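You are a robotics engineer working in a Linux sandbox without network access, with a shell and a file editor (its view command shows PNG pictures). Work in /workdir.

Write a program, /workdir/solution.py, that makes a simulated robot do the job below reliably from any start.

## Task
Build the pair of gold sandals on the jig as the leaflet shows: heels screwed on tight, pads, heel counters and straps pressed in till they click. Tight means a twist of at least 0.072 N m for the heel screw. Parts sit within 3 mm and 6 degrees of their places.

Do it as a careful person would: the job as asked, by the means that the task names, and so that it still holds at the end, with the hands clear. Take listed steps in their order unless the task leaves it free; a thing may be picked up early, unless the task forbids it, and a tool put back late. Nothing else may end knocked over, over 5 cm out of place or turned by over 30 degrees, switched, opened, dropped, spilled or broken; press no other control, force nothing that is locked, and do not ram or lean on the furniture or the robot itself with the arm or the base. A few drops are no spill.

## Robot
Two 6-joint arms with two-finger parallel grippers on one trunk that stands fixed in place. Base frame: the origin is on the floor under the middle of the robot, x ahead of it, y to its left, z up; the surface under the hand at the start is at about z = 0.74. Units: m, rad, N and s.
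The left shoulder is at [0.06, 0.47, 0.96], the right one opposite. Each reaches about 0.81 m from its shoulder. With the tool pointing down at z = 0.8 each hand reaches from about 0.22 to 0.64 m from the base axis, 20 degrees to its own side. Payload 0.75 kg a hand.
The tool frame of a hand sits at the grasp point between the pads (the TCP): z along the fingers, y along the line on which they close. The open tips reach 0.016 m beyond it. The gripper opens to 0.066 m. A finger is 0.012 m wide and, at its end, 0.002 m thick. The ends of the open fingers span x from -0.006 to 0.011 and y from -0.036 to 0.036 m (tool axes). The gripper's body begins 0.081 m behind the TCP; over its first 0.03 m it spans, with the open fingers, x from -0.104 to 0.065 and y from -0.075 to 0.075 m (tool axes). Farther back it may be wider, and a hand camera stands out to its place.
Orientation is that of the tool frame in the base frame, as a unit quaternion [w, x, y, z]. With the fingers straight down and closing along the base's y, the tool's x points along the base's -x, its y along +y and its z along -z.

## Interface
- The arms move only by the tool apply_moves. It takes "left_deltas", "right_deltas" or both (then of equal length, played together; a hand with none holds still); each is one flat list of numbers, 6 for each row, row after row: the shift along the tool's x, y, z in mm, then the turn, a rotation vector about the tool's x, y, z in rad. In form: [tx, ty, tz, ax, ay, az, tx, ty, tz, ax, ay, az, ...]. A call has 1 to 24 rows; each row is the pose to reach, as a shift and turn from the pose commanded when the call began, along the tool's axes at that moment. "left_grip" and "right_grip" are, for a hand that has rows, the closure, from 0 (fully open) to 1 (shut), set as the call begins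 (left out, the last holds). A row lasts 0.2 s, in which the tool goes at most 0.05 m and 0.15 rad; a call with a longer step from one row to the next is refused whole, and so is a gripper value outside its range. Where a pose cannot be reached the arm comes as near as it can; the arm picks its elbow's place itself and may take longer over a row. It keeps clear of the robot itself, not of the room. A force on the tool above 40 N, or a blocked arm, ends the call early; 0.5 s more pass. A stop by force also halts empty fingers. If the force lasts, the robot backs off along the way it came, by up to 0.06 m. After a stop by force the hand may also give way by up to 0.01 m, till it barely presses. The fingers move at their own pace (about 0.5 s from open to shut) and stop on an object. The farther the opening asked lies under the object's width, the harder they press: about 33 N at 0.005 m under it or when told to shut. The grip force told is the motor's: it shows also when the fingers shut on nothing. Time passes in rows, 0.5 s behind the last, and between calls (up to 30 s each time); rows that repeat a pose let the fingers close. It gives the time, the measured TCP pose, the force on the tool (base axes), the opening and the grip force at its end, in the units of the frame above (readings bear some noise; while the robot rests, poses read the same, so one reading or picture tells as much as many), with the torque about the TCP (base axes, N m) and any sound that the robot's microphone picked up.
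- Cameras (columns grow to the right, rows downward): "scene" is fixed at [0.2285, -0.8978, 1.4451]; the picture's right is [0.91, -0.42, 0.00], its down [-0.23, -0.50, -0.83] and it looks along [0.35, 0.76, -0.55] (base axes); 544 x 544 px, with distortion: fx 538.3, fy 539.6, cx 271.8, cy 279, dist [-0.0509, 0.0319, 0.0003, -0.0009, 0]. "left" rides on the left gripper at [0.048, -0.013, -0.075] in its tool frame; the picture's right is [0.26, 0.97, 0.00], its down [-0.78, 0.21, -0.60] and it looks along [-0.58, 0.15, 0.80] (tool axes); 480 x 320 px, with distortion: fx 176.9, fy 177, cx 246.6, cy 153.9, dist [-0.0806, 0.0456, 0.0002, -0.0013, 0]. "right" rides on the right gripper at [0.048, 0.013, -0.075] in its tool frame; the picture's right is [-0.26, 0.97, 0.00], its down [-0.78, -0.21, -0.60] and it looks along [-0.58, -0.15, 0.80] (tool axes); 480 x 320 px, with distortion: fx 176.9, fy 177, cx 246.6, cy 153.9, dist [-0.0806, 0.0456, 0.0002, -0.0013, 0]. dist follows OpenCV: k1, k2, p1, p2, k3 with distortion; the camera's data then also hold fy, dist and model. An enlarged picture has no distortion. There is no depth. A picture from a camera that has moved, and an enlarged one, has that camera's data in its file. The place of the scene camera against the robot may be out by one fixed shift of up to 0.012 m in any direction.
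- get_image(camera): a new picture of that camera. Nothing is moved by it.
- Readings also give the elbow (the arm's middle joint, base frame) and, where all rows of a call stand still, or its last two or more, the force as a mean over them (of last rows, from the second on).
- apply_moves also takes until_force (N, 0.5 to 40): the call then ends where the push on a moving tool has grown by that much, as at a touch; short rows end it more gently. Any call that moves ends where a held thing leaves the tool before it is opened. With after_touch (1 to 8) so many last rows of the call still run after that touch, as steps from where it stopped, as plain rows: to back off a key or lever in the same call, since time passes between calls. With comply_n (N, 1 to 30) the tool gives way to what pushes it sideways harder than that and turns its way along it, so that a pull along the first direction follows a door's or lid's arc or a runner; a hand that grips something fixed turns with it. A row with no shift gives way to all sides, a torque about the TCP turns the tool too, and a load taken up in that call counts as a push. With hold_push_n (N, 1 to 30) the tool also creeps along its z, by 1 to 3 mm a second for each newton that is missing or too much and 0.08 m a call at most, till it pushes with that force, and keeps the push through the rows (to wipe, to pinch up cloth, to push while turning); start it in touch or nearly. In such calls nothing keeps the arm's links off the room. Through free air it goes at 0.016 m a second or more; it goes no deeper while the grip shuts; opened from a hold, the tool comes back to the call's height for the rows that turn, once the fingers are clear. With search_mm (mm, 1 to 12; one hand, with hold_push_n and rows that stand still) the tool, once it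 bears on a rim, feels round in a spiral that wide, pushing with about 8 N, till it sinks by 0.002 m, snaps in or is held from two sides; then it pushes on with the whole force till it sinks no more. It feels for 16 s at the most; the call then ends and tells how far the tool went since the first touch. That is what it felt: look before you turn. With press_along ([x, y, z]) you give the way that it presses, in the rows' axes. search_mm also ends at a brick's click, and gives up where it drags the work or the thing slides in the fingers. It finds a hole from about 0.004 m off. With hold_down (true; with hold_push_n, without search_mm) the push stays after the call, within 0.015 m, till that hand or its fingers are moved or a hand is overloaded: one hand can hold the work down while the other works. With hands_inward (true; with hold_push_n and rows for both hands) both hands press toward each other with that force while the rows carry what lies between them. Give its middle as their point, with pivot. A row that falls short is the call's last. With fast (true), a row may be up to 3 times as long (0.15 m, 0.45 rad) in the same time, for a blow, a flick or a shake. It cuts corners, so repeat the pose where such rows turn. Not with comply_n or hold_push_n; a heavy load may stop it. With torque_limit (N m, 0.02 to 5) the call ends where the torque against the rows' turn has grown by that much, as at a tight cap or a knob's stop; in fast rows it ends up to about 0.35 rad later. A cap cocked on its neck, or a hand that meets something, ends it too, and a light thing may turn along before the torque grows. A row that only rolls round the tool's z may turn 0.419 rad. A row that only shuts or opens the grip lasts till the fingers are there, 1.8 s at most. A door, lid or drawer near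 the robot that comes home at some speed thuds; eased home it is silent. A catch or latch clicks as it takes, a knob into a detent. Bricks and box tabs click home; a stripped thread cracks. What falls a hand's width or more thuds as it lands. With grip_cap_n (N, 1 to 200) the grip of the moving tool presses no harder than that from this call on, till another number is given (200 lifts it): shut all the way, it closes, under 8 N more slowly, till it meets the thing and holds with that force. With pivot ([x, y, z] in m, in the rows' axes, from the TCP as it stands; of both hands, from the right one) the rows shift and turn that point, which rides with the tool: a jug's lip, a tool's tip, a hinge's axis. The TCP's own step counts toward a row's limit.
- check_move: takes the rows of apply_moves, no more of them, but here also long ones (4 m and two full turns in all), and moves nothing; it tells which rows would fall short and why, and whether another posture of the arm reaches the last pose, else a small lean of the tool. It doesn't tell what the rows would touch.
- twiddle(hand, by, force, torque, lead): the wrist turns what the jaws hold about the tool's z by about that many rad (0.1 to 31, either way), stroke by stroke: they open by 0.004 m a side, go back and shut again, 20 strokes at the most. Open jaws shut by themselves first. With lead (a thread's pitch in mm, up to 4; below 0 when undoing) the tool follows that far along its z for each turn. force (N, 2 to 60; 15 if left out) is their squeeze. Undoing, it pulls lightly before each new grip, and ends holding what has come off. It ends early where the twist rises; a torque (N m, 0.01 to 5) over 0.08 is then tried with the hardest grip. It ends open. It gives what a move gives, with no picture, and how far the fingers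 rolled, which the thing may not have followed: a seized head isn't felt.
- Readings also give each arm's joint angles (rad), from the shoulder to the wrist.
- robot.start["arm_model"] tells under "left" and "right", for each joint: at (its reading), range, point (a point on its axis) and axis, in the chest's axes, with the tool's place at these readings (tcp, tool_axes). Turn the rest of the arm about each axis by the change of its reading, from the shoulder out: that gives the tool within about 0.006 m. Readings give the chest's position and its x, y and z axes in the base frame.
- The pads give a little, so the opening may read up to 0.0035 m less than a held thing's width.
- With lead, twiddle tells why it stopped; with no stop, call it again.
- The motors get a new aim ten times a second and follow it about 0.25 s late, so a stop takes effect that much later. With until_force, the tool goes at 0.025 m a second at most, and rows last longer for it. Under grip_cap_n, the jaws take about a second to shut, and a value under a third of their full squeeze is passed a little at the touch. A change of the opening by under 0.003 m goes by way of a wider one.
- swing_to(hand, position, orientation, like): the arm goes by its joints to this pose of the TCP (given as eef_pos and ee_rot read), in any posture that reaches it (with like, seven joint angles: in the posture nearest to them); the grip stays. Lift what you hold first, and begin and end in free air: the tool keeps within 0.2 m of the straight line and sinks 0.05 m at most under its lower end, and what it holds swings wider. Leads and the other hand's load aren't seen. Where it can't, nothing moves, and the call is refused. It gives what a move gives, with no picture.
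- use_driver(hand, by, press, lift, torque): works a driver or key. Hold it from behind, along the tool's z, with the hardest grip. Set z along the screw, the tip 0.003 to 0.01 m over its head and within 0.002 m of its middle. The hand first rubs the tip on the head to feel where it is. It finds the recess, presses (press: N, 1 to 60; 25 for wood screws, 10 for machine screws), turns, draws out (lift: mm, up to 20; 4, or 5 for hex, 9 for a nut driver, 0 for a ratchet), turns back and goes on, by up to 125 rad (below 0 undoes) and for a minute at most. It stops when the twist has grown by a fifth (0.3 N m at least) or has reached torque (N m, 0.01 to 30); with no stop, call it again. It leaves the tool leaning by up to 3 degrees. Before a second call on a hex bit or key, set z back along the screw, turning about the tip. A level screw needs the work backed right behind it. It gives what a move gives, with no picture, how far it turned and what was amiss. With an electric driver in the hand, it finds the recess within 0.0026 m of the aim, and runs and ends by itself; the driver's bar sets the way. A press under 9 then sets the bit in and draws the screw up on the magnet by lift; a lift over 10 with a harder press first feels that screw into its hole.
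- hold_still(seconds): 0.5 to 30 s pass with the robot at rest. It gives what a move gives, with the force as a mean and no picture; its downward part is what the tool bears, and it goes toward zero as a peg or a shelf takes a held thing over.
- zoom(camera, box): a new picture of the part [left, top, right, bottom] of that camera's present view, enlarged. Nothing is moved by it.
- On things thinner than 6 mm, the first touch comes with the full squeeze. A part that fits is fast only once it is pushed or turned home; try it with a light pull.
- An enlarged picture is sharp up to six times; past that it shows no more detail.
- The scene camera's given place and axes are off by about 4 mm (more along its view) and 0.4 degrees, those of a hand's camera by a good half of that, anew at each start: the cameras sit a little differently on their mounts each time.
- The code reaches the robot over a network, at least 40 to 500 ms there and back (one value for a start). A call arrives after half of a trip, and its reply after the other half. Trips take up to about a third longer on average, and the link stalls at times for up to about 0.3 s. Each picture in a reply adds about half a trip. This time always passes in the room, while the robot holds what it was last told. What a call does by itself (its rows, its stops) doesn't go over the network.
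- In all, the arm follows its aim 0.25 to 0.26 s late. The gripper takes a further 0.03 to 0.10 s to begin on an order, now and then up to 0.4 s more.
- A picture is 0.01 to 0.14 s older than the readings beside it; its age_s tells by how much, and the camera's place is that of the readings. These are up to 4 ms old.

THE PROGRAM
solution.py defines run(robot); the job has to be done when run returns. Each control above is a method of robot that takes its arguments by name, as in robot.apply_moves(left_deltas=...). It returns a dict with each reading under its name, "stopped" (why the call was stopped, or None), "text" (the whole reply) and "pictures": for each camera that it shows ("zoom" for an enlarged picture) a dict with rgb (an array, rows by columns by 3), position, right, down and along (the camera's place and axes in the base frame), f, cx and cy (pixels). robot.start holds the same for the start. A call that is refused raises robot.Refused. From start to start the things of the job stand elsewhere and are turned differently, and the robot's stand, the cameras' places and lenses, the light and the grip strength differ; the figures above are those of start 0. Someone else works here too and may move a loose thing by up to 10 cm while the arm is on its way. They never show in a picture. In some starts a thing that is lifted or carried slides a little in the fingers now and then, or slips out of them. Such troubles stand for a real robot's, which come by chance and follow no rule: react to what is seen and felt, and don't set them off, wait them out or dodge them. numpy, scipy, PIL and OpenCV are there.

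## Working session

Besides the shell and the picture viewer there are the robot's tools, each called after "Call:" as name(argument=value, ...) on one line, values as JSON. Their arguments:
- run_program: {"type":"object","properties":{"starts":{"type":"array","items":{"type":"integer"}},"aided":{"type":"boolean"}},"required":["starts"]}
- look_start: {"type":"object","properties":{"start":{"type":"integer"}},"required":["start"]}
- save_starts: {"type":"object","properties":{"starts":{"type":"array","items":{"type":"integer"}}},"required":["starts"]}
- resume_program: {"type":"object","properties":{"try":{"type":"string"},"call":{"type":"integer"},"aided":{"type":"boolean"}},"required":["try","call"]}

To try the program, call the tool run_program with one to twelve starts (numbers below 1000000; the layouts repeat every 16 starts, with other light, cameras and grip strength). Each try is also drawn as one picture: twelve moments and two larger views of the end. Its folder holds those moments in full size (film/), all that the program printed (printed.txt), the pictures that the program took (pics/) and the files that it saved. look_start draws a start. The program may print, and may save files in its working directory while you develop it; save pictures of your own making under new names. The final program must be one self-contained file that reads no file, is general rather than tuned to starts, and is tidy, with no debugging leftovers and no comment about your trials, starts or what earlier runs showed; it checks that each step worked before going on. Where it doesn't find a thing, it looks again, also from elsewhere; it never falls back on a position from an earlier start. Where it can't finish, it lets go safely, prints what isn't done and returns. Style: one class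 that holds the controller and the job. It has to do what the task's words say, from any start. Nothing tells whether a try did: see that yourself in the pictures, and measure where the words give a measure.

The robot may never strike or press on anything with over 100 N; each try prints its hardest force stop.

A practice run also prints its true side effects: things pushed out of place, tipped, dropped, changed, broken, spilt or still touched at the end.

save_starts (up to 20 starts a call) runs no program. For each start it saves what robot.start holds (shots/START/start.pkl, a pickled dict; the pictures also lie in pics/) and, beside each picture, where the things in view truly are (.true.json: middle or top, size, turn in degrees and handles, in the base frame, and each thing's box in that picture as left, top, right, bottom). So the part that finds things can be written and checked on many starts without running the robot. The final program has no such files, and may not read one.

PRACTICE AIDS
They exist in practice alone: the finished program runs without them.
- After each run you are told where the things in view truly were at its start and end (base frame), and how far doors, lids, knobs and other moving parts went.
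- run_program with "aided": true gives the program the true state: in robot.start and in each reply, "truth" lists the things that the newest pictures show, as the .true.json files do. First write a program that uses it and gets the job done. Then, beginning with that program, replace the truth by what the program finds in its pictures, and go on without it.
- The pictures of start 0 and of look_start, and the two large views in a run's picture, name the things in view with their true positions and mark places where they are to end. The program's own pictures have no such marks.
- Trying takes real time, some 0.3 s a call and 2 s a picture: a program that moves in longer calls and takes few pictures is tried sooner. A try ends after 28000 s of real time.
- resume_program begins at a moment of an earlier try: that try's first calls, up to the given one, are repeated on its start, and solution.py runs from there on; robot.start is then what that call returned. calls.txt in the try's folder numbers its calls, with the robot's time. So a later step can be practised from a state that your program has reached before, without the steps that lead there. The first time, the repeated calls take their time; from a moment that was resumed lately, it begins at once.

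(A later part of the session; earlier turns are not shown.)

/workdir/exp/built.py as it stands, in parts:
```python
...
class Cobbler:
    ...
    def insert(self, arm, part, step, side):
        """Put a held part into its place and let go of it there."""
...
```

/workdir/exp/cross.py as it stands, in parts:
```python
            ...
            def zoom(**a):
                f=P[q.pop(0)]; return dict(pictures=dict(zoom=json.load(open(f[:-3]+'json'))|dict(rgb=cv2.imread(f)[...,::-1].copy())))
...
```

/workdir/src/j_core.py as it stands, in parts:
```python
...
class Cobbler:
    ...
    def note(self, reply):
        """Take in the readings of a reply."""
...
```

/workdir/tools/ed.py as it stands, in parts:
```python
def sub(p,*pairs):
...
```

```bash
cd /workdir && cat src/l_choose.py src/f_plan.py
```

```text
    # ------------------------------------------------------------ planning

    def goal_costs(self, arm, part, grasps, goal):
        """For each grasp, the cost of putting the part in with it, and the part's best pose for that."""
        frames = shifted(goal, (part.kind.proud + (len(grasps) == 1) * 1.5 * MM) * EZ) @ part.kind.turns
        if len(frames) > 2:
            best = np.argmin(strain(arm, frames[:, None] @ grasps.tool)
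                             + 0.08 * np.abs(joints_for(arm, frames[:, None] @ grasps.tool)[..., 5]), 0)
            turned = holds(part.kind.turns[best] @ grasps.tool, grasps.width, grasps.opening, grasps.cost)
            cost = effort(arm, turned, frames[:1], self.bodies(part))[0]
        else:
            cost = effort(arm, grasps, frames, self.bodies(part))
            best, cost = cost.argmin(0), cost.min(0)
        return cost, goal @ part.kind.turns[best]

    def plan(self, part, goal):
        """The cheapest run of grasps, passed from hand to hand, that takes a part to its goal.

        Gives its cost and, for each grasp, the arm, the grasp and where the part is when taken.
        """
        grasps, bodies, holder = part.kind.grasps, self.bodies(part), self.holder(part)
        if holder is not None:
            grasps = np.concatenate([self.present_grasp(holder), grasps]).view(np.recarray)
        own = grasps.cost + sum(1.5 * alike(grasps, tool) for tool in part.missed)
        ends, picks, pool = {}, {}, assorted(grasps, own, 160, 0.55)
        for hand, arm in self.arms.items():
            ends[hand], picks[hand] = self.goal_costs(arm, part, grasps, goal)[0], own + np.inf
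            if holder is None:
                picks[hand] = own + effort(arm, grasps, resting(part)[None], bodies)[0]
            elif holder is arm:
                picks[hand][0], ends[hand][0] = 0, self.goal_costs(arm, part, grasps[:1], goal)[0][0]
            for cost, count in ((picks[hand] + ends[hand], 1), (picks[hand], 16), (own + ends[hand], 24)):
                pool += assorted(grasps, cost, count, 0.4)
        pool, queue, seen, order = np.unique(pool), [], set(), itertools.count()

        def consider(cost, run):
            hand, k, _ = run[-1]
            least = cost + min(ends[hand][k], PASS_COST + 1 + min(ends[OTHER[hand]].min(), PASS_COST + 1))
            if least < np.inf and (hand, k) not in seen:
                heapq.heappush(queue, (least, next(order), cost, run))

        for hand, k in itertools.product(HANDS, pool):
            consider(picks[hand][k], [(hand, k, world(part))])
        best = (np.inf, [])
        while queue and queue[0][0] < best[0] - 0.5:
            cost, run = heapq.heappop(queue)[2:]
            hand, k, frame = run[-1]
            if (hand, k) in seen:
                continue
            if frame is None:
                more, frame = meeting(self.arms[OTHER[hand]], grasps[[run[-2][1]]], self.arms[hand], grasps[[k]], bodies)
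                consider(cost + more, run[:-1] + [(hand, k, frame)])
                continue
            seen.add((hand, k))
            if cost + ends[hand][k] < best[0]:
                best = (cost + ends[hand][k], run)
            for j, more in zip(pool, jostling(grasps[[k]], grasps[pool], own[pool])):
                consider(cost + PASS_COST + more, run + [(OTHER[hand], j, None)])
        return best[0], [(self.arms[hand], grasps[[k]], frame) for hand, k, frame in best[1]]

    def holder(self, part):
        return next((arm for arm in self.arms.values() if arm.held is part), None)

    def present_grasp(self, arm):
        return holds([inv(arm.held.local)], [arm.gap], [arm.opening], [0.0])

    def seat(self, step, side):
        """Where the part of a step belongs, going by the parts under it as they were measured."""
        shoe, frame = self.shoes[side], pose(np.array([SOCKET_X, SIDE[side] * SOCKET_Y, JIG_TOP]) * MM)
        if step == "sole":
            dowel = self.kinds[side + " sole"].lead
            return shifted(frame, (apply(world(shoe["heel"]), dowel) - apply(frame, dowel)) * (1, 1, 0))
        return frame if step == "heel" else world(shoe["sole"]) @ self.kinds[step].seat

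    def choose(self, step, sides):
        """Of the shoes that still need this step, the one to do first and the loose part for it."""
        used = [part for shoe in self.shoes.values() for part in shoe.values()]
        parts = sorted((part for part in self.parts if part.kind.name.endswith(step) and not among(part, used)),
                       key=lambda part: (part.kind.name, -middle_of(part)[1]))
        if len(parts) < len(sides):
            raise RuntimeError("a part is missing: " + step)
        best = (np.inf, [(sides[0], parts[0], 0.0, [])])
        for order in (parts, parts[::-1])[:len(sides) // 2 * (1 if step == "sole" else 2)]:
            if best[0] > 2 * PASS_COST:
                jobs = [(side, part, *self.plan(part, self.seat(step, side))) for side, part in zip(sides, order)]
                best = min(best, (sum(min(job[2], 99) for job in jobs), jobs), key=lambda pair: pair[0])
        # A part in the hand goes first, then one that an arm has to carry across the other shoe.
        return max(best[1], key=lambda job: (self.holder(job[1]) is not None, bool(job[3]),
                                             bool(job[3]) and job[3][-1][0].hand != job[0]))[:2]
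from c_models import *  # DEV
from e_arm import *  # DEV


# ---------------------------------------------------------------- room to move

TIP = np.array([3.0, 0, 16.2]) * MM


def finger_balls():
    balls, z = [], 15.0
    while z > -75:
        x0, x1, inner, outer = (np.interp(-z, -FINGER[:, 0], column) for column in FINGER.T[1:])
        radius = (outer - inner) / 2
        across = np.linspace(x0 + 0.8 * radius, x1 - 0.8 * radius, round((x1 - x0) / radius / 1.5))
        balls += [(x, inner + radius, z, radius) for x in across]
        z -= 1.3 * radius
    return np.array(balls) * MM


FINGER_BALLS = finger_balls()
PALM_BALLS = MM * np.array([(0, y, -106, 27) for y in (-50, -17, 17, 50)]
                           + [(-45, 0, -106, 27), (-80, 0, -106, 28), (54, 13, -87, 20), (54, -13, -87, 20),
                              (0, 0, -140, 42), (0, 0, -175, 42), (0, 0, -205, 45)])
SHUT_BALLS = np.vstack([FINGER_BALLS, FINGER_BALLS * (1, -1, 1, 1), PALM_BALLS])
SPARSE = np.flatnonzero((np.arange(len(SHUT_BALLS)) % 2 == 0) | (SHUT_BALLS[:, 3] > 8 * MM))
PARTING = np.outer(np.repeat([0.5, -0.5, 0], [len(FINGER_BALLS)] * 2 + [len(PALM_BALLS)]), (0, 1, 0, 0))


def hand_balls(gap):
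    """Balls (x, y, z, radius) that fill the gripper at an opening, or at each of many, in tool axes."""
    return SHUT_BALLS + np.multiply.outer(gap, PARTING)


def carried(frames, balls):
    """Balls moved into one frame or into each of many."""
    centres = balls[..., :3] @ np.swapaxes(frames[..., :3, :3], -1, -2) + frames[..., None, :3, 3]
    return np.concatenate([centres, np.broadcast_to(balls[..., 3:], centres.shape[:-1] + (1,))], -1)


def link_balls(arm, joints):
    """Balls that fill the arm from the shoulder to the wrist."""
    points = apply(shifted(arm.base, arm.bias[12:]), chain(arm.hand, joints + arm.bias[:6])[2])
    return level(np.vstack([np.linspace(points[0], points[2], 5), np.linspace(points[2], points[3], 8)]), 0.045)


def arm_balls(arm, joints):
    """Balls that fill the gripper, what that holds and the arm."""
    balls = hand_balls(arm.gap)
    if arm.held is not None:
        balls = np.vstack([balls, carried(arm.held.local, arm.held.shape.balls)])
    if arm.spinning:
        balls = np.vstack([balls] + [carried(pose(turn=EZ * angle), PALM_BALLS[5:6]) for angle in around(12)])
    return np.vstack([carried(tool_at(arm, joints), balls), link_balls(arm, joints)])


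def lowest(balls):
    return (balls[..., 2] - balls[..., 3]).min(-1)


def off_trunk(arm, balls):
    """The spare room between the robot's trunk and the gripper, which is the first of these balls."""
    return (balls[..., 0] - balls[..., 3])[..., :len(SHUT_BALLS)].min(-1) - arm.base[0, 3] - 0.115


def skinned(shape):
    """The shape with points on its skin, so that distances to it are exact."""
    shape.tree = cKDTree(scatter(shape, int(shape.area.sum() / MM ** 2))[0])
    shape.boxes = np.array([(shape.points.min(0), shape.points.max(0))])
    shape.balls = level(scatter(shape, int(shape.area.sum() / (9 * MM) ** 2) + 10)[0], 2 * MM)
    return shape


def room(balls, bodies, enough):
    """The least distance from each set of balls to the bodies, up to what is enough."""
    flat = balls.reshape(-1, 4)
    least = np.full(len(flat), enough)
    for body in bodies if len(flat) else ():
        centres, boxes = apply(inv(world(body)), flat[:, :3]).T, body.shape.boxes[..., None]
        whole = np.maximum(boxes[:, 0].min(0) - centres, centres - boxes[:, 1].max(0))
        near = np.flatnonzero(whole.max(0) - flat[:, 3] < least)
        centres = centres[:, near]
        if body.shape.tree is not None:
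            distance = body.shape.tree.query(centres.T, eps=0.03)[0]
        else:
            beyond = np.maximum(boxes[:, 0] - centres, centres - boxes[:, 1])
            distance = (np.linalg.norm(np.maximum(beyond, 0), axis=1) + np.minimum(beyond.max(1), 0)).min(0)
        least[near] = np.minimum(least[near], distance - flat[near, 3])
    return least.reshape(balls.shape[:-1]).min(-1, initial=enough)


def between(balls, others, smallest=4 * MM):
    """The least distance from each set of balls to some other balls."""
    others = others[others[:, 3] > smallest]
    square = (np.sum(balls[..., :3] ** 2, -1)[..., None] + np.sum(others[:, :3] ** 2, 1)
              - 2 * balls[..., :3] @ others[:, :3].T)
    return (np.sqrt(np.abs(square)) - others[:, 3] - balls[..., 3:]).min((-1, -2))


# ---------------------------------------------------------------- ways to hold the parts

def around(count):
    return np.arange(count) * 2 * math.pi / count


def heading(angle):
    return np.array([math.cos(angle), math.sin(angle), 0])


def facing(z, y):
    """Axes with the given z, and y as near to the given one as can be."""
    x = unit(np.cross(y, z))
    return np.stack([x, np.cross(z, x), np.broadcast_to(z, x.shape)], -1)


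def attitudes(fold):
    """Turns spread evenly over all that a part can have."""
    k = np.arange(36) + 0.5
    height, angle = 1 - k / 18, k * 2.399963
    axes = facing(np.c_[np.sqrt(1 - height ** 2)[:, None] * np.c_[np.cos(angle), np.sin(angle)], height], EY + 0.01 * EX)
    return np.vstack([axes @ rot(EZ * roll / fold) for roll in around(max(8 // fold, 1))])


ALL_TURNS = np.array([pose(turn=turn) for turn in attitudes(1)])
HAND_TO_HAND = 8 * MM
PASS_COST = 2.0


def pinch(middle, line, width, opening, past, cost=0.0, aside=(0,)):
    """Fingers closing along a line on a spot of a part (mm). They reach past the spot by so much,
    which may lie aside of their middle."""
    return [Record(middle=np.array(middle) * MM, line=line, width=width * MM, cost=cost + 0.2 * abs(shift),
                   opening=min(opening * MM, WIDEST), spot=TIP + np.array([shift, 0, -past]) * MM)
            for shift in aside]


def skewed(middle, line, axis, width, depth, spare, past, cost, angles):
    """Pinches across a width that are turned about an axis, so that they hold by its corners."""
    found = []
    for angle in sorted({sign * a * DEG for a in angles for sign in (1, -1)}):
        span = width * math.cos(angle) + depth * abs(math.sin(angle))
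        found += pinch(middle, rot(axis * angle) @ line, span, span + spare, past, cost + 2 * abs(angle))
    return found


def pinches(kind, side=1):
    """All the ways in which a kind of part can be pinched."""
    found = []
    if kind == "heel":
        for angle, (z, radius, cost) in itertools.product(around(16)[:8], ((39, 23.4, 0), (15, 18.4, 0.3))):
            width = radius * (1 + math.cos(max(0.558 - min(angle, math.pi - angle), 0)))
            found += pinch(z * EZ - heading(angle) * (radius - width / 2) * np.sign(math.cos(angle)),
                           heading(angle), width, width + 20, 6, cost + 0.4 * abs(math.cos(angle)))
    elif kind == "sole":
        edges, under = sole_profile()
        for x, turn, cost in ((67, 0.03, 0), (45, 0.1, 1), (25, 0, 1.5)):
            found += skewed((x, side * edges(x).mean(), under(x) + 4), heading(90 * DEG + side * turn), EZ,
                            np.ptp(edges(x)), 30, 20, 8, cost, (0, 10, 20))
    elif kind == "screw":
        for angle in around(24)[:12]:
            found += pinch(2 * EZ, heading(angle), 9, 22, 3) + pinch(2 * EZ, heading(angle), 9, 20, 2, 0.2, (-2.7, 2.7))
        for angle in around(8)[:4]:
            found += pinch(-11 * EZ, heading(angle), 4.8, 14, 3, 0.5)
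    elif kind == "pad":
        for angle in around(24)[:12]:
            found += pinch(3.2 * EZ, heading(angle), 29, 42, 2) + pinch(3.2 * EZ, heading(angle), 29, 42, 1.5, 0, (-4, 4))
    elif kind == "counter":
        found += pinch((-1, 0, 16), EY, 53.6, 66, 5)
        for angle in (-0.2, 0.2):
            found += pinch((-1, 0, 14), heading(90 * DEG + angle), 54.2, 66, 5, 0.3)
        for along, below in itertools.product((-0.9, -0.7, -0.5, -0.25, 0, 0.25, 0.5, 0.7, 0.9), (False, True)):
            up = abs(7 / counter_wall(along, 1.0)[2] - (not below))
            point = counter_wall(along, up)
            normal = unit(np.cross(counter_wall(along + 0.01, up) - point, counter_wall(along, up + 0.01) - point))
            found += pinch(point - 1.7 * normal, normal, 3.6, 15, 4, 0.7)
    else:
        if kind == "bow":
            found += skewed(8 * EZ, EY, EZ, 56.4, 9, 20, 4, 0, (0, 10))
            found += pinch(9 * EZ, EY, 56.4, 66, 1, 0, (-3.5, 3.5))
            found += skewed(28.1 * EZ, EZ, EY, 13, 2, 9, 2, 0.6, (0, 15))
        along = [-0.85, -0.75, -0.66, 0.66, 0.75, 0.85] if kind == "bow" else [-0.8, -0.65, -0.5, -0.25, 0, 0.25, 0.5, 0.65, 0.8]
        thick = 5 if kind == "bow" else 4
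        for point, normal, half in zip(*arch(kind, np.array(along))):
            found += pinch(point - thick / 2 * normal, normal, thick, 15, 4, 0.5)
            for edge in (half - 2, 2 - half):
                found += pinch(point - thick / 2 * normal + edge * EX, normal, thick, 11.5, 2, 0.9)
            found += skewed(point - 1.6 * normal, EX, np.cross(normal, EX), 2 * half, 3.2, 14, 4,
                            abs(point[1]) / 50, (0, 16, 26, 36) if abs(point[1]) > 24 else (0,))
    return found


def holds(tools, widths, openings, costs):
    """A set of grasps: tool poses in the part's axes."""
    return np.rec.fromarrays([tools, widths, openings, costs], dtype=[
        ("tool", float, (4, 4)), ("width", float), ("opening", float), ("cost", float)])


def hands_on(grasps, gaps, back=0.0):
    """The gripper's balls for each grasp, in the part's axes."""
    return carried(grasps.tool @ pose(-back * EZ), hand_balls(gaps))


def grasps_for(shape, ways):
    """All grasps of a part that its own shape leaves room for."""
    part, found = [node(np.eye(4), shape=shape)], []
    for way in ways:
        first = unit(np.cross(way.line, EZ if abs(way.line[2]) < 0.9 else EY))
        axes = [facing(rot(way.line * angle) @ first, sign * way.line) for angle in around(32) for sign in (1, -1)]
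        grasps = holds([pose(way.middle - turn @ way.spot, turn) for turn in axes],
                       *np.outer((way.width, way.opening, way.cost), np.ones(len(axes))))
        grasps = grasps[room(hands_on(grasps, grasps.width + 2 * MM), part, MM) > 0.2 * MM]
        for back in (0, 0.01, 0.02, 0.035):
            grasps = grasps[room(hands_on(grasps, grasps.opening, back), part, 2 * MM) > 1.5 * MM]
        found.append(grasps)
    return np.concatenate(found).view(np.recarray)


def central(grasps, lead):
    """Which grasps hold a part over the middle of what goes into the shoe."""
    return np.linalg.norm((grasps.tool @ np.r_[TIP - 4 * MM * EZ, 1])[:, :2] - lead[:2], axis=1) < 10 * MM


def pokes(top):
    """Grasps that put the shut fingertips on the top of a part, so many mm over its origin."""
    turns = [rot(EZ * angle) @ DOWN @ rot(EY * lean * DEG) for angle in around(16) for lean in range(-48, 49, 8)]
    tools = [pose(top * MM * EZ - turn @ (TIP - np.clip(30 * turn[2, 0], -5, 5) * MM * EX), turn) for turn in turns]
    return holds(tools, *np.zeros((2, len(tools))), [0.2 + 1.5 * abs(turn[1, 2]) for turn in turns])


def strain(arm, tools):
    """A cost for holding the tool at these poses; infinite where the arm can't."""
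    joints = joints_for(arm, tools)
    spare, stretch = leeway(joints), np.maximum(STEADY_ELBOW - joints[..., 2], 0)
    lean = np.arccos(np.clip(-tools[..., 2, 2], -1, 1))
    return np.where(spare > 0, 0.8 * lean ** 2 + 12 * np.maximum(0.3 - spare, 0) ** 2 + 4 * stretch ** 2, np.inf)


def crowding(clear):
    """A cost for having so little room round the gripper."""
    return np.where(clear > 0.4 * MM, 1.5 * np.maximum(1 - clear / (6 * MM), 0) ** 2, np.inf)


def effort(arm, grasps, frames, bodies):
    """For each pose of a part and each grasp, the cost of having the hand on it there."""
    tools = frames[:, None] @ grasps.tool
    cost = np.max([strain(arm, t) for t in (tools, tools @ pose(-0.04 * EZ), pose(0.02 * EZ) @ tools)], 0)
    cost += 0.08 * np.abs(joints_for(arm, tools)[..., 5])
    for row, frame in zip(cost, frames):
        able = np.flatnonzero(row < np.inf)
        for some in np.array_split(able, len(able) // 200 + 1):
            balls = [carried(frame, hands_on(grasps[some], grasps.opening[some], back)) for back in (0, 0.015, 0.04)]
            row[some] += crowding(np.min([room(b + (0, 0, 0, 0.15) * b, bodies, 6 * MM) for b in balls], 0))
            row[some[off_trunk(arm, np.array(balls)).min(0) < 0]] = np.inf
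    return cost


def assorted(grasps, cost, count, within=0.35):
    """The numbers of the cheapest grasps that are unlike each other."""
    cost, found = cost.copy(), []
    while len(found) < count and cost.min() < np.inf:
        found.append(np.argmin(cost))
        cost[alike(grasps, grasps.tool[found[-1]], within)] = np.inf
    return found


def alike(grasps, tool, within=0.35):
    return (np.abs(grasps.tool - tool) * (1, 1, 1, 25)).max((1, 2)) < within


def jostling(given, grasps, cost):
    """Costs of grasps, raised by how near each comes to a hand that holds the part already."""
    cost = np.where(grasps.tool[:, :3, 2] @ given.tool[0, :3, 2] < 0.5, cost, np.inf)
    able = np.flatnonzero(cost < np.inf)
    there = (hands_on(given, given.opening)[0, SPARSE] * (1, 1, 1, 1.3)).astype(np.float32)
    for some in np.array_split(able, len(able) // 100 + 1):
        balls = hands_on(grasps[some], grasps.opening[some])[:, SPARSE] * (1, 1, 1, 1.3)
        clear = between(balls.astype(np.float32), there, 0) / HAND_TO_HAND
        cost[some] += np.where(clear > 1, 2 * np.maximum(1 - clear / 3, 0), np.inf)
    return cost


def meeting(giver, given, taker, taken, bodies):
    """The best pose of a part for passing it from one hand's grasp to the other's, and its cost."""
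    middle = (giver.base[1, 3] + taker.base[1, 3]) / 2
    places = np.array(list(itertools.product((-0.08, 0.02), middle + np.linspace(-0.18, 0.18, 5), (0.14, 0.19))))
    frames = np.tile(ALL_TURNS, (len(places), 1, 1))
    frames[:, :3, 3] = np.repeat(places, len(ALL_TURNS), 0)
    cost = 3 * frames[:, 2, 3] + 0.25 * (np.abs(frames[:, 1, 3]) < 0.14)
    for arm, grasp in ((giver, given), (taker, taken)):
        for back in (0, 0.05):
            cost = cost + 0.15 * strain(arm, frames @ grasp.tool[0] @ pose(-back * EZ))
            frames, cost = frames[cost < np.inf], cost[cost < np.inf]
        spare = off_trunk(arm, carried(frames @ grasp.tool[0] @ pose(-0.055 * EZ), PALM_BALLS))
        frames, cost = frames[spare > 0], cost[spare > 0]
    hands = np.vstack([hands_on(grasp, grasp.opening)[0] for grasp in (given, taken)])
    for k in np.argsort(cost)[:20]:
        balls = carried(frames[k], hands)
        links = [link_balls(arm, joints_for(arm, frames[k] @ grasp.tool[0]))
                 for arm, grasp in ((giver, given), (taker, taken))]
        if lowest(balls) > 0.06 and between(*links) > 0.04 and room(balls, bodies, 0.02) > 0.01:
            return cost[k], frames[k]
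    return np.inf, None
```

```bash
cd /workdir && cat exp/go.py tools/ed.py tools/build.py exp/lab.py; python -c "import pyflakes" 
```

```text
# full job with logging to log.txt, checkpoints (ck_N.pkl, N = call number) and overlays (v/N_*.jpg). args: [ck=path] [upto=step] [most=mishaps]
from lab import *
import traceback
np.set_printoptions(precision=1)
ARGS=[]
SC=np.repeat([1e3,1/DEG],3)
class Stop(Exception): pass
class G(Lab):
    def say(s,*a): print('#%d t%.0f'%(s.robot.n,s.robot.last['clock']),*a,flush=True)
    def pic(s,tag,views,targets):
        os.makedirs('v',exist_ok=True); cv2.imwrite('v/%d_%s.jpg'%(s.robot.n,tag.replace(' ','')),np.hstack([cv2.resize(draw(v,targets,s.bodies(),spacing=5),(480,320)) for v in views]))
    def measure(s,views,part,*a,**k):
        old=world(part); r=super().measure(views,part,*a,**k); s.say('   meas',sys._getframe(1).f_code.co_name,len(views),'%.2f'%r,offset(world(part),old)*SC); s.pic(part.kind.name,views,[part]+list(a[1] if len(a)>1 else [])); return r
    def inspect(s,*a,**k): s.lastviews=super().inspect(*a,**k); return s.lastviews
    def examine(s,point,kinds):
        p=super().examine(point,kinds); s.say(' examine',(point*1e3).round(),p and (p.kind.name,(world(p)[:3,3]*1e3).round(),'up %.2f'%world(p)[2,2]))
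        if s.lastviews: s.pic('ex',s.lastviews,[p] if p else [])
        s.lastviews=None; return p
    def plan(s,part,goal):
        c,run=super().plan(part,goal); s.say('  plan',part.kind.name,'%.1f'%c,'>'.join('%s%.0f/t%.0f'%(a.hand[0],g.width[0]*1e3,np.arccos(np.clip(-g.tool[0,2,2],-1,1))/DEG) for a,g,f in run)); return c,run
    def pinch_part(s,a,p,g):
        try: super().pinch_part(a,p,g)
        finally: s.say('  pinch',a.hand,p.kind.name,'gap %.1f of %.1f'%(a.gap*1e3,g.width[0]*1e3),a.squeeze,s.miss(a,world(p)@g.tool[0],TIP)[:3]*1e3)
    def nudge(s,a,step,pt):
        super().nudge(a,step,pt); m=-s.miss(a,s.cg,pt)*1e3; s.cl.append('(%.1f %.1f %.1f|%.0f)'%(*m[:3],s.robot.last[a.hand+'_contact_force'][2]))
    def creep(s,a,goal,*k):
        s.cg,s.cl=goal,[]
        try: return super().creep(a,goal,*k)
        finally: s.say('  creep',len(s.cl),''.join(s.cl[-9:]))
    def push(s,a,F,pt):
        T=tool_at(a,a.joints); super().push(a,F,pt)
        if F>1: s.say('   push',F,-s.miss(a,T,TIP)[:3]*1e3,s.robot.last[a.hand+'_contact_force'])
    def gauge(s,arms,part,step,side,*k):
        seat=super().gauge(arms,part,step,side,*k)
        if k: s.say('  sits',step,side,offset(world(part),seat)*SC,part.fast,s.near(part.kind.name,part))
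        return seat
    def advance(s):
        step,sides=s.undone()[0]; s.lastviews=None
        s.say('STEP',step,sides); s.save(str(s.robot.n))
        if step==s.opt().get('upto'): raise Stop
        super().advance()
    def near(s,name,part): return min(s.tr(name)+[([999]*3,0,0)],key=lambda t:np.linalg.norm(t[0]-middle_of(part)*1e3))
    def opt(s): return dict(a.split('=') for a in ARGS)
    def mishap(s):
        s.say('MISHAP',[f.name for f in traceback.extract_tb(sys.exc_info()[2])][1:]); G.bad.append('#%d %s'%(s.robot.n,sys.exc_info()[1])); s.lastviews=None; s.save(str(s.robot.n))
        if len(G.bad)>=int(s.opt().get('most',12)): raise Stop
    bad=[]
def run(robot):
    out=sys.stdout; sys.stdout=open('log.txt','w',1); s=G(robot); s.B=truths(int(os.getcwd().split('start')[-1].split('_')[0]))[0]; t=time.time()
    if 'ck' in s.opt():
        e=s.load('/workdir/runs/'+s.opt()['ck']); s.start_up=lambda:0
    try: s.run()
    except Stop: pass
    except Exception: traceback.print_exc(file=sys.stdout); print(traceback.format_exc()[-400:],file=out)
    finally: sys.stdout=out; print('left',s.undone()[:1],'|'.join(G.bad)[:500],'cpu %.0f real %.0f'%(time.process_time(),time.time()-t)); pickle.dump(s.robot.log,open('log.pkl','wb'))
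def sub(p,*pairs):
    import glob
    p=p if '/' in p else glob.glob('/workdir/src/%s_*.py'%p)[0]; t=open(p).read()
    for a,b in zip(pairs[::2],pairs[1::2]):
        if '…' in a:
            x,y=a.split('…'); assert t.count(x)==1,(p,x,t.count(x)); i=t.index(x); j=t.index(y,i+len(x)) if y else len(t); t=t[:i]+b+t[j:]
        else:
            assert t.count(a)==1,(p,a,t.count(a)); t=t.replace(a,b)
    open(p,'w').write(t)
import glob,sys
def text(dev):
    out=''
    for f in sorted(glob.glob('/workdir/src/[a-z]_*.py')):
        body=''.join(l for l in open(f) if '# DEV' not in l or dev and not l.startswith('from')).strip('\n')
        out+=('' if not out else '\n\n' if body.startswith('    ') else '\n\n\n')+body
    return out+'\n'
open('/workdir/exp/built.py','w').write(text(True))
if len(sys.argv)>1:
    open('/workdir/solution.py','w').write(text(False) if sys.argv[1]=='final' else "import os; os.environ['OMP_NUM_THREADS']='1'\nimport sys; sys.path.insert(0,'/workdir/exp')\nimport %s as m\nm.ARGS=%r\nrun=m.run\n"%(sys.argv[1],sys.argv[2:]))
import os; os.environ['OMP_NUM_THREADS']='1'
from dev import *
from built import *
import built
cv2.setNumThreads(1)
NAMES={'block heel':'heel','heel counter':'counter','wide strap':'wide','bow strap':'bow','heel screw':'screw','heel pad':'pad','left sandal sole':'left sole','right sandal sole':'right sole'}
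class Spy:
    def __init__(s,robot): s.r=robot; s.start=robot.start; s.Refused=robot.Refused; s.n=0; s.log=[]; s.last=robot.start; s.truth=robot.start.get('truth',[])
    def __getattr__(s,k):
        def f(**a):
            s.n+=1
            try: r=getattr(s.r,k)(**a)
            except s.Refused as e: pickle.dump((k,a,str(e),s.log[-3:]),open('refused.pkl','wb')); print('REFUSED',k,e); raise
            if 'truth' in r: s.truth=r['truth']
            if k!='zoom':
                s.last=r; s.log.append((s.n,k,a,{x:y for x,y in r.items() if x not in('pictures','truth')}))
                odd=[l for l in r['text'].split('\n') if not l.startswith(('left_','right_','left joints','right joints','clock','chest','stops so far'))]
                if odd or r['stopped']: print('   #%d %s:'%(s.n,k),' | '.join(odd)[:330])
            return r
        return f
class Fake:
    Refused=ValueError
    def __init__(s,S): s.start=pickle.load(open(f'/workdir/shots/{S}/start.pkl','rb'))
class Lab(Cobbler):
    def __init__(s,robot):
        super().__init__(Spy(robot)); s.ims=[]
    def save(s,tag,**extra):
        class P(pickle.Pickler):
            def persistent_id(_,o): return ids.get(id(o))
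        ids={id(v):k for k,v in s.shared().items()}
        P(open('ck_%s.pkl'%tag,'wb')).dump(({k:v for k,v in s.__dict__.items() if not callable(v) and k not in('robot','kinds','limbs','ims','fixed','table','board','jig','leaflet','driver')}|dict(lf=s.leaflet.local),s.robot.n,s.robot.start['pictures'],extra)); pass
    def shared(s):
        d={}
        for n,k in s.kinds.items(): d['k'+n]=k; d['s'+n]=k.shape
        for i,b in enumerate(s.fixed): d['f%d'%i]=b
        for i,b in enumerate(s.limbs.fingers+[s.limbs.palm,s.limbs.lens,s.limbs.link]): d['l%d'%i]=b
        return d
    def load(s,f,note=True):
        class U(pickle.Unpickler):
            def persistent_load(_,k): return s.shared()[k]
        d,s.robot.n,s.robot.start['pictures'],extra=U(open(f,'rb')).load(); s.__dict__.update(d)
        if 'lf' in d: s.leaflet.local,s.leaflet.shape=d['lf'],leaflet_shape(220)
        if note: s.note(s.robot.start)
        return extra
    def from_truth(s,S):
        B,T=truths(S); s.B=B; s.parts=[]
        for a in s.arms.values(): a.base=pose(shoulder_of(a.hand)-B)
        for t in T:
            if t['name'] in NAMES:
                n=NAMES[t['name']]; R=rot(EZ*(t['yaw']+90)*DEG)@rot(-EY*t['tilt']*DEG); F=pose(t['centre']-B-R@s.kinds[n].shape.middle,R)
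                if 'sole' in n: F=pose((-.076,SIDE[n.split()[0]]*.18,.009))
                if n=='pad': F[2,3]=.0175
                s.add_part(n,F)
    def tr(s,name): return [(((t['centre']-s.B)*1e3).round().astype(int).tolist(),t['yaw'],t['tilt']) for t in s.robot.truth if NAMES.get(t['name'])==name]
    def show(s,view,targets=()): s.ims.append(draw(view,targets,s.bodies(),spacing=5))
    def dump(s,cols=3,scale=.75):
        if s.ims: mont(s.ims,'/workdir/tmp/a.png',cols,scale)
        pickle.dump(s.robot.log,open('log.pkl','wb'))Traceback (most recent call last):
  File "<string>", line 1, in <module>
    import pyflakes
ModuleNotFoundError: No module named 'pyflakes'
```

```bash
cd /workdir && python - <<'E'
import sys; sys.path.insert(0,'tools')
from ed import sub
sub('k','self.note(self.robot.zoom(camera=arm.hand, box=box))["pictures"]','self.robot.zoom(camera=arm.hand, box=box)["pictures"]')
E
cat exp/dry.py; cat src/e_arm.py; cat src/d_vision.py
```

```text
from lab import *
t=time.time(); s=Lab(Fake(0)); print('%.1f'%(time.time()-t),{n:len(k.grasps) for n,k in s.kinds.items()})
for S in map(int,sys.argv[1:]):
    P,F=pickle.load(open(f'/workdir/tmp/parts{S}.pkl','rb')); s.from_truth(S); s.parts=[]; s.leaflet.local=F; s.leaflet.shape=leaflet_shape(220); t=time.time(); o=[]
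    for n,f in P: s.add_part(n,f)
    for n in('heel','sole','screw','pad','counter','wide','bow'):
        for side in HANDS:
            name=side+' sole' if n=='sole' else n; c=[p for p in s.parts if p.kind.name==name and not p.fitted]
            if not c: continue
            p=max(c,key=lambda p:world(p)[1,3]); G=pose((-.076,.055*SIDE[side],.017))@p.kind.seat; cost,run=s.plan(p,G)
            if cost>7:
                g=p.kind.grasps; f=lambda c:'%d/%.1f/w%.0f/t%.0f'%((c<99).sum(),c.min(),g.width[c.argmin()]*1e3,np.arccos(-g.tool[c.argmin(),2,2])/DEG) if c.min()<99 else '-'
                print('   ',S%16,n,side,(world(p)[:3,3]*1e3).round(),world(p)[:3,2],[(h[0],f(effort(a,g,world(p)[None],s.bodies(p))[0]),f(s.goal_costs(a,p,g,G)[0]),int((strain(a,(G@p.kind.turns[:2])[:,None]@g.tool)<99).sum())) for h,a in s.arms.items()])
            o.append('%s%s %.1f '%(n[:2],side[0].upper(),cost)+'>'.join('%s%.0f'%(a.hand[0],g.width[0]*1e3) for a,g,f in run)+('/t%.0f'%(np.arccos(-run[-1][1].tool[0,2,2])/DEG) if run else '')); p.local=G; p.fitted=True
            if cost<1.8: o.pop()
    print(S%16,'%.0fs'%(time.time()-t),' | '.join(o),flush=True)
from a_geom import *  # DEV


# ---------------------------------------------------------------- arms

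UPPER_ARM = np.array([0.05955, 0.0, 0.3])
FOREARM, WRIST = 0.3, 0.1997
TOOL_AXES = np.array([[0.0, 0, 1], [0, 1, 0], [-1, 0, 0]])
DOWN = np.diag([-1.0, 1, -1])
JOINT_LOW = np.array([-1.4, -0.9, 0.4, -2.6, 0.22, -2.95])
JOINT_HIGH = np.array([1.5, 1.21, 2.75, 2.6, 2.05, 2.95])
# With the elbow straighter than this, the hand jumps about by millimetres as it moves.
STEADY_ELBOW = 1.05
STIFFNESS = np.array([43.0, 265, 227, 10.4, 37, 10.4])
FINEST_STEP = np.array([0.8, 0.6, 1.0, 2, 1.8, 3]) * 1e-3


def chain(hand, joints):
    """The tool's pose from the shoulder, with each joint's axis and a point on it."""
    sign = -SIDE[hand]
    steps = ((EZ * sign, 0, np.zeros(3)), (EY, 0, UPPER_ARM), (EY, -math.pi / 2, EX * FOREARM),
             (EX * sign, 0, np.zeros(3)), (EY, 0, np.zeros(3)), (EX * sign, 0, EX * WRIST))
    turn, point, axes, points = np.eye(3), np.zeros(3), [], []
    for angle, (axis, zero, link) in zip(joints, steps):
        axes.append(turn @ axis)
        points.append(point)
        turn = turn @ rot(axis * (angle + zero))
        point = point + turn @ link
    return pose(point, turn @ TOOL_AXES), np.array(axes), np.array(points)


def forward(hand, joints):
    return chain(hand, joints)[0]


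def jacobian(hand, joints):
    tool, axes, points = chain(hand, joints)
    return np.vstack([np.cross(axes, tool[:3, 3] - points).T, axes.T])


def inverse(hand, tools):
    """Joint angles (elbow up, wrist bent down) for tool poses given from the shoulder."""
    sign, upper = -SIDE[hand], np.linalg.norm(UPPER_ARM)
    x, y, z = np.moveaxis(tools[..., :3, 3] - tools[..., :3, 2] * WRIST, -1, 0)
    swing, reach = np.arctan2(y, x), np.sqrt(x * x + y * y + z * z)
    rise = np.arcsin(z / reach)
    shoulder = np.arccos(np.clip((upper ** 2 + reach ** 2 - FOREARM ** 2) / (2 * upper * reach), -1, 1))
    pitch = np.arcsin(np.clip(upper * np.sin(shoulder) / FOREARM, -1, 1)) - rise
    lift = math.atan2(UPPER_ARM[2], UPPER_ARM[0]) - rise - shoulder
    ahead = np.stack([np.cos(swing) * np.cos(pitch), np.sin(swing) * np.cos(pitch), -np.sin(pitch)], -1)
    aside = np.stack([-np.sin(swing), np.cos(swing), 0 * swing], -1)
    rest = np.stack([ahead, aside, np.cross(ahead, aside)], -2) @ tools[..., :3, :3] @ TOOL_AXES.T
    return np.stack([sign * swing, lift, pitch - lift + math.pi / 2,
                     sign * np.arctan2(rest[..., 1, 0], -rest[..., 2, 0]),
                     np.arccos(np.clip(rest[..., 0, 0], -1, 1)),
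                     sign * np.arctan2(rest[..., 0, 1], rest[..., 0, 2])], -1)


def leeway(joints):
    """How far the joints are from the nearest end of their useful range (rad)."""
    return np.minimum(joints - JOINT_LOW, JOINT_HIGH - joints).min(-1)


def lag(hand, joints):
    """How far a command must lie from the joints: the sag, and the friction either way."""
    tool, axes, points = chain(hand, joints)
    masses = ((0.8, 0.3 * points[1] + 0.7 * points[2], 2), (0.75, 0.35 * points[2] + 0.65 * points[3], 3),
              (0.75, apply(tool, (-0.02, 0, -0.11)), 6))
    load = np.zeros(6)
    for mass, centre, count in masses:
        load[:count] += np.sum(axes * np.cross(centre - points, -9.81 * mass * EZ), 1)[:count]
    sag = -load * (0, 3.4, 1.8, 0, 6.0, 0)
    friction = np.array([2.2, 7, 7.5, 2.3, 2.8, 3.5]) + np.abs(load) * (0, 2.1, 0, 0, 0, 0)
    return sag * 1e-3, friction * 1e-3


MOUNTS = {"left": pose((0.048, -0.013, -0.075), (-0.5443, -0.4189, 1.2644)),
          "right": pose((0.048, 0.013, -0.075), (-0.4485, -0.5834, 1.759))}
# What the readings may be out by: six joint zeros, the camera on its mount, the shoulder's place.
BIAS_SPREAD = np.r_[0.03, 0.01, 0.01, 0.06, 0.06, 0.06, [0.002] * 3, [0.004] * 3, [0.015] * 3]
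WIDEST = 0.066


def read_joints(hand, reply):
    """Joint angles from a reply, sharpened with its finer reading of the tool's pose."""
    w, x, y, z = reply[hand + "_ee_rot"]
    tool = pose(reply[hand + "_eef_pos"] - shoulder_of(hand), Rotation.from_quat([x, y, z, w]).as_matrix())
    joints = np.delete(reply[hand + "_joint angles"], 2)
    weight = np.array([8.0, 8, 8, 1, 1, 1])
    rows = jacobian(hand, joints) * weight[:, None]
    wrong = offset(tool, forward(hand, joints)) * weight
    return joints + np.linalg.solve(rows.T @ rows + np.eye(6), rows.T @ wrong)


def shoulder_of(hand):
    return np.array([0.06, 0.47 * SIDE[hand], 0.96])


def tool_at(arm, joints):
    """Where the tool truly is, in the world, at these readings."""
    return shifted(arm.base, arm.bias[12:]) @ forward(arm.hand, joints + arm.bias[:6])


def joints_for(arm, tools):
    """The readings at which the tool truly has these world poses."""
    return inverse(arm.hand, inv(shifted(arm.base, arm.bias[12:])) @ tools) - arm.bias[:6]


def small_move(arm, step, point):
    """The change of the joints for a small step of a point of the tool; a stretched arm leans instead."""
    rows = jacobian(arm.hand, arm.joints + arm.bias[:6])
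    rows = np.vstack([arm.base[:3, :3] @ rows[:3], arm.base[:3, :3] @ rows[3:]])
    rows[:3] -= skew(tool_at(arm, arm.joints)[:3, :3] @ point) @ rows[3:]
    pull = rows.T * np.repeat([0.2 * MM, 0.2 * DEG], 3) ** -2
    return np.linalg.solve(pull @ rows + np.eye(6) / 0.012 ** 2, pull @ step)


def leaning(arm, joints, point):
    """How far the joints are to be led for each newton with which the tool leans down on a point."""
    lever = point - tool_at(arm, joints)[:3, 3]
    wrench = (np.array([-EZ, np.cross(lever, -EZ)]) @ arm.base[:3, :3]).ravel()
    return jacobian(arm.hand, joints + arm.bias[:6]).T @ wrench / STIFFNESS


def mount_of(arm):
    return nudged(MOUNTS[arm.hand], arm.bias[6:12])


def calibrate(arm):
    """Fit the arm's biases to all the camera poses that pictures have given so far."""
    for _ in range(6 if len(arm.sightings) < 10 else 2):
        normal, right = np.diag(BIAS_SPREAD ** -2), -arm.bias / BIAS_SPREAD ** 2
        base = shifted(arm.base, arm.bias[12:])
        for joints, seen, information in arm.sightings:
            tool, axes, points = chain(arm.hand, joints + arm.bias[:6])
            tool, axes = base @ tool, axes @ base[:3, :3].T
            camera = tool @ mount_of(arm)
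            rows = np.zeros((6, 15))
            rows[:3, :6], rows[3:, :6] = np.cross(axes, camera[:3, 3] - apply(base, points)).T, axes.T
            rows[:3, 6:9] = rows[3:, 9:12] = tool[:3, :3]
            rows[:3, 12:] = np.eye(3)
            wrong = offset(seen, camera)
            pull = rows.T @ information / math.sqrt(1 + wrong @ information @ wrong / 12)
            normal, right = normal + pull @ rows, right + pull @ wrong
        arm.bias = arm.bias + np.linalg.solve(normal, right)
from b_mesh import *  # DEV


# ---------------------------------------------------------------- pictures

# For each paint: mean and spread of log brightness, warmth and redness, against the table top.
COLOURS = np.array([
    [0.00, 0.00, 0.00, 0.22, 0.07, 0.04],
    [-0.55, -0.36, -0.22, 0.25, 0.10, 0.06],
    [-0.58, -0.14, 0.06, 0.25, 0.07, 0.04],
    [0.25, -0.04, 0.02, 0.30, 0.07, 0.05],
    [-0.25, 0.52, -0.06, 0.35, 0.18, 0.06],
    [0.25, 0.24, 0.01, 0.20, 0.10, 0.05],
    [-0.30, 0.50, -0.12, 0.40, 0.18, 0.08],
    [-0.15, 0.45, -0.02, 0.40, 0.14, 0.06],
    [-0.40, 0.90, -0.22, 0.50, 0.35, 0.12],
    [-0.25, 0.35, 0.55, 0.40, 0.16, 0.20],
    [-0.40, -0.08, 0.00, 0.60, 0.14, 0.09],
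    [-1.20, 0.30, -0.03, 0.50, 0.35, 0.12],
    [-0.90, 0.55, -0.10, 0.40, 0.25, 0.10],
    [-0.55, 0.90, 0.50, 0.40, 0.25, 0.18],
    [-1.70, -0.05, 0.02, 0.45, 0.14, 0.08],
    [-0.60, 0.00, 0.00, 1.50, 0.90, 0.60]], np.float32)


def tones(rgb):
    """Log brightness, warmth (red over blue) and redness (magenta over green)."""
    r, g, b = np.moveaxis(np.log(np.asarray(rgb, np.float32) + 6), -1, 0)
    return np.stack([(r + g + b) / 3, r - b, (r + b) / 2 - g], -1)


def misfit(tone, paint):
    """The squared distance of tones from what a paint should look like."""
    return ((tone - COLOURS[paint, :3]) / COLOURS[paint, 3:]) ** 2 @ np.ones(3, np.float32)


def likeness(tone, paint):
    return (1 + misfit(tone, paint) / 5) ** -4 / np.prod(COLOURS[paint, 3:])


def make_view(picture, camera, blinds=()):
    """An undistorted picture, with the frame of its camera and the robot's parts as they stood."""
    rgb = picture["rgb"]
    tone = tones(rgb[::4, ::4]).reshape(-1, 3)
    grey = tone[(np.abs(tone[:, 1] - 0.05) < 0.22) & (np.abs(tone[:, 2]) < 0.1) & (tone[:, 0] > 4.7)]
    white = np.median(grey, 0) if len(grey) > 100 else np.array([5.15, 0.06, -0.02])
    return Record(rgb=rgb, camera=camera, blinds=list(blinds), f=float(picture["f"]), white=white,
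                  centre=np.array([picture["cx"], picture["cy"]], float) - PIXEL_MIDDLE,
                  size=np.array(rgb.shape[1::-1]),
                  smooth=cv2.GaussianBlur(rgb.astype(np.float32), (0, 0), 0.7))


PIXEL_MIDDLE = 0.5


def project(view, points):
    """Pixels and depths of world points."""
    seen = apply(inv(world(view.camera)), points)
    return view.centre + view.f * seen[..., :2] / np.maximum(seen[..., 2:], 1e-4), seen[..., 2]


def sight(view, pixels):
    """The eye and the unit rays through pixels."""
    frame = world(view.camera)
    rays = np.c_[(np.reshape(pixels, (-1, 2)) - view.centre) / view.f]
    return frame[:3, 3], unit(level(rays, 1.0) @ frame[:3, :3].T)


def framed(view, pixels, margin=0):
    return np.all((pixels >= margin) & (pixels <= view.size - 1 - margin), -1)


def lookup(image, pixels):
    flat = np.reshape(pixels, (-1, 2)).astype(np.float32)
    rows = np.zeros((len(flat) // 1024 + 1, 1024, 2), np.float32)
    rows.reshape(-1, 2)[:len(flat)] = flat
    values = cv2.remap(image, rows, None, cv2.INTER_LINEAR, borderMode=cv2.BORDER_REPLICATE)
    values = values.reshape((-1,) + image.shape[2:])[:len(flat)]
    return values.reshape(np.shape(pixels)[:-1] + image.shape[2:])


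def pixel_grid(view, step):
    return np.stack(np.meshgrid(*(np.arange(step / 2, n, step) for n in view.size)), -1)


def balance(view, bodies):
    """Work out the picture's exposure and colour cast from the surfaces it should show."""
    pixels = pixel_grid(view, 16).reshape(-1, 2)
    paint = cast(*sight(view, pixels), bodies + view.blinds)[1]
    rgb = lookup(view.smooth, pixels)
    tone = tones(rgb) - COLOURS[paint, :3]
    fair = np.all(np.abs(tone - view.white) < (1.0, 0.22, 0.12), 1) & (rgb.max(1) < 250)
    plain = fair & np.isin(paint, (TABLE, MAT, JIG, WHITE, CREAM))
    if plain.sum() > 12:
        view.white = np.median(tone[plain], 0)


def outline(view, body, bodies, spacing):
    """Points along the edges of a body that should show, with the paint on either side."""
    shape, frame = body.shape, world(body)
    eye = world(view.camera)[:3, 3]
    facing = (shape.normals @ apply(inv(frame), eye) > shape.planes)[shape.pair]
    rim = facing[:, 0] != facing[:, 1]
    edges = np.flatnonzero(rim | (shape.sharp & facing[:, 0]))
    a, b = apply(frame, shape.points)[shape.ends[edges].T]
    cuts = np.ceil(np.linalg.norm(b - a, axis=1) / 0.01 + 1e-9).astype(int)
    edge = np.repeat(np.arange(len(edges)), cuts)
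    share = 1 / cuts[edge]
    begin = (np.arange(len(edge)) - (np.cumsum(cuts) - cuts)[edge]) * share
    (p, q), depth = project(view, a[edge] + (b - a)[edge] * np.array([begin, begin + share])[..., None])
    shown = (depth.min(0) > 0.02) & (framed(view, p) | framed(view, q))
    length = np.linalg.norm(q - p, axis=1) * shown
    marks = np.arange(spacing / 2, length.sum(), max(spacing, length.sum() / 500))
    k = np.searchsorted(np.cumsum(length), marks)
    along = begin[k] + share[k] * (1 - (np.cumsum(length)[k] - marks) / length[k])
    points = a[edge[k]] + (b - a)[edge[k]] * along[:, None]
    pixels, depth = project(view, points)
    normals = unit(q - p)[k] @ [[0, 1], [-1, 0]]
    probes = pixels + np.array([0, -2.2, 2.2])[:, None, None] * normals
    reach, paint, _ = (v.reshape(3, -1) for v in cast(*sight(view, probes), bodies + view.blinds))
    distance = np.linalg.norm(points - eye, axis=1)
    keep = (framed(view, pixels, 4) & (reach[0] > distance - 0.6 * MM)
            & (reach[1:].min(0) > distance - 0.012 - 12 * depth / view.f))
    return Record(view=view, body=body, points=apply(inv(frame), points[keep]), pixels=pixels[keep],
                  normals=normals[keep], paint=paint[1:, keep], scale=view.f / depth[keep],
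                  edge=edges[edge[k]][keep], along=along[keep])


def find_edges(trace, reach, choices=4):
    """Search across each outline point for steps in colour that could be that edge."""
    view = trace.view
    steps = np.arange(-reach - 3, reach + 4)
    line = trace.pixels[:, None] + steps[:, None] * trace.normals[:, None]
    tangent = (trace.normals @ [[0, 1], [-1, 0]])[:, None]
    rgb = sum(lookup(view.smooth, line + k * tangent) for k in (-1.2, 0, 1.2)) / 3
    change = rgb[:, 2:] - rgb[:, :-2]
    grey = change.mean(2, keepdims=True)
    slope = np.sqrt(grey[..., 0] ** 2 + 1.5 * np.sum((change - grey) ** 2, 2))
    before, here, after = slope[:, 1:-3], slope[:, 2:-2], slope[:, 3:-1]
    tone = tones(rgb) - view.white
    burnt = rgb.max(2) > 248
    fits = []
    for part, paint in zip((slice(0, -6), slice(6, None)), trace.paint):
        wrong = misfit(tone[:, part], paint[:, None])
        bright = (COLOURS[paint, 0] > -0.45)[:, None]
        fits.append(np.where(burnt[:, part] & bright, np.minimum(wrong, 8), wrong))
    plausible = 1 / (1 + (fits[0] / 14) ** 2) / (1 + (fits[1] / 14) ** 2)
    weight = here ** 2 / (here ** 2 + 12 ** 2) * plausible
    weight *= (here >= before) & (here > after) & (here > 3.5) & framed(view, line[:, 3:-3], 2)
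    place = steps[3:-3] + 0.5 * (after - before) / np.maximum(2 * here - before - after, 1e-3)
    best = np.argsort(-weight, 1)[:, :choices]
    trace.weight = np.take_along_axis(weight, best, 1)
    trace.found = np.where(trace.weight > 0, np.take_along_axis(place, best, 1), 0)
    trace.trust = np.where(trace.paint[0] == trace.paint[1], 0.4, 1.0)
    return trace


def edge_errors(trace, blur):
    """How far each outline point is from its likely edge (pixels), how sure that is, and the
    change of that distance with the point's place."""
    view = trace.view
    points = apply(world(trace.body), trace.points)
    pixels, depth = project(view, points)
    gaps = trace.found - np.sum((pixels - trace.pixels) * trace.normals, 1)[:, None]
    spread = np.hypot(blur, 0.2 * MM * trace.scale)
    votes = trace.weight * np.exp(-0.5 * (gaps / spread[:, None]) ** 2)
    total = votes.sum(1)
    error = np.sum(votes * gaps, 1) / (total + 1e-12)
    slant = np.sum((pixels - view.centre) * trace.normals, 1) / view.f
    pull = np.c_[trace.normals, -slant] * (view.f / depth)[:, None] @ world(view.camera)[:3, :3].T
    return Record(points=points, error=error, sure=total / (total + 0.15), spread=spread, pull=pull)


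def spread(position, angle):
    """The information of a pose known to so many mm and degrees (one value, or one an axis)."""
    sigma = np.r_[np.broadcast_to(position, 3) * MM, np.broadcast_to(angle, 3) * DEG]
    return np.diag(sigma ** -2.0)


def loose(frame, information, about=None):
    """A frame that a fit may move, with what is known of it beforehand (in its parent's axes)."""
    return Record(frame=frame, information=information,
                  about=(frame.local if about is None else about).copy())


def levers(frame, points, pull):
    """How distances along pull change when a frame is nudged in its parent's axes."""
    axes = np.eye(3) if frame.parent is None else world(frame.parent)[:3, :3]
    return np.c_[pull @ axes, np.cross(points - world(frame)[:3, 3], pull) @ axes]


def fit(views, targets, bodies, free, reaches=(10, 4)):
    """Move the free frames till the targets' edges lie on the edges in the pictures.

    Gives, for each target, the share of its outline that was found and how many points showed,
    and for each free frame the covariance that is left.
    """
    size = 6 * len(free)
    for reach in reaches:
        traces = [outline(view, body, bodies, 4 if reach < 8 else 6)
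                  for view in views for body in targets]
        traces = [find_edges(trace, reach) for trace in traces if len(trace.points)]
        for blur in np.geomspace(reach / 2, max(reach / 7, 0.6), 5):
            normal, right = np.zeros((size, size)), np.zeros(size)
            for k, item in enumerate(free):
                block = slice(6 * k, 6 * k + 6)
                normal[block, block] = item.information
                right[block] = item.information @ offset(item.about, item.frame.local)
            for trace in traces:
                seen = edge_errors(trace, blur)
                rows = np.zeros((len(seen.error), size))
                for k, item in enumerate(free):
                    sign = (among(item.frame, lineage(trace.body))
                            - among(item.frame, lineage(trace.view.camera)))
                    if sign:
                        rows[:, 6 * k:6 * k + 6] = sign * levers(item.frame, seen.points, seen.pull)
                weight = 0.5 * seen.sure * trace.trust / seen.spread ** 2
                normal += rows.T @ (rows * weight[:, None])
                right += rows.T @ (weight * seen.error)
            for item, step in zip(free, np.linalg.solve(normal, right).reshape(-1, 6)):
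                item.frame.local = nudged(item.frame.local, step)
    found, shown = np.zeros((2, len(targets)))
    for trace in traces:
        k = next(k for k, body in enumerate(targets) if body is trace.body)
        found[k] += np.sum(np.minimum(edge_errors(trace, 0.8).sure / 0.7, 1) * trace.trust)
        shown[k] += trace.trust.sum()
    covariance = np.linalg.inv(normal)
    return Record(share=found / np.maximum(shown, 1), shown=shown, found=found, traces=traces,
                  covariance=[covariance[k:k + 6, k:k + 6] for k in range(0, size, 6)])


def paint_maps(view, paints, blur):
    """For each paint, how likely each pixel shows it."""
    tone = tones(view.smooth) - view.white
    tone[view.smooth.min(2) > 235] = 0
    odds = {p: likeness(tone, p) for p in (TABLE, MAT, JIG, WHITE, WOOD, CREAM, GOLD, BLACK, ANY)}
    total = sum(odds.values())
    return [cv2.GaussianBlur((odds[p] / total).astype(np.float32), (0, 0), blur) for p in paints]


def search_pose(view, points, paints, pivot, sigma, rounds=12, crowd=360):
    """The step about a pivot that lays painted world points on like colours in the picture."""
    kinds, kind = np.unique(paints, return_inverse=True)
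    weight = 1 / np.sqrt(np.bincount(kind))[kind]
    camera = inv(world(view.camera))
    random = np.random.default_rng(0)
    sigma = np.asarray(sigma, float)
    mean, covariance = np.zeros(6), np.eye(6)
    for turn in range(rounds):
        if turn % 4 == 0:
            maps = np.array(paint_maps(view, list(kinds) + [BLACK], 6 / (1 + turn / 2)))
            maps = np.pad(maps[:-1] - 0.35 * (1 - maps[-1]), ((0, 0), (1, 1), (1, 1)))
        draws = random.multivariate_normal(mean, covariance, crowd * (4 if turn == 0 else 1))
        steps = draws * sigma
        axes = (camera[:3, :3] @ Rotation.from_rotvec(steps[:, 3:]).as_matrix()).astype(np.float32)
        seen = axes @ (points - pivot).T.astype(np.float32)
        seen += apply(camera, pivot + steps[:, :3])[:, :, None]
        scale = view.f / np.maximum(seen[:, 2], 1e-3)
        u, v = (np.clip(seen[:, k] * scale + view.centre[k] + 1.5, 0, view.size[k] + 1).astype(int)
                for k in (0, 1))
        score = maps[kind, v, u] @ weight / weight.sum() - 0.0005 * np.sum(draws ** 2, 1)
        best = draws[np.argsort(-score)[:crowd // 12]]
        mean, covariance = best.mean(0), 1.2 * np.cov(best.T) + 1e-6 * np.eye(6)
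    return mean * sigma
```

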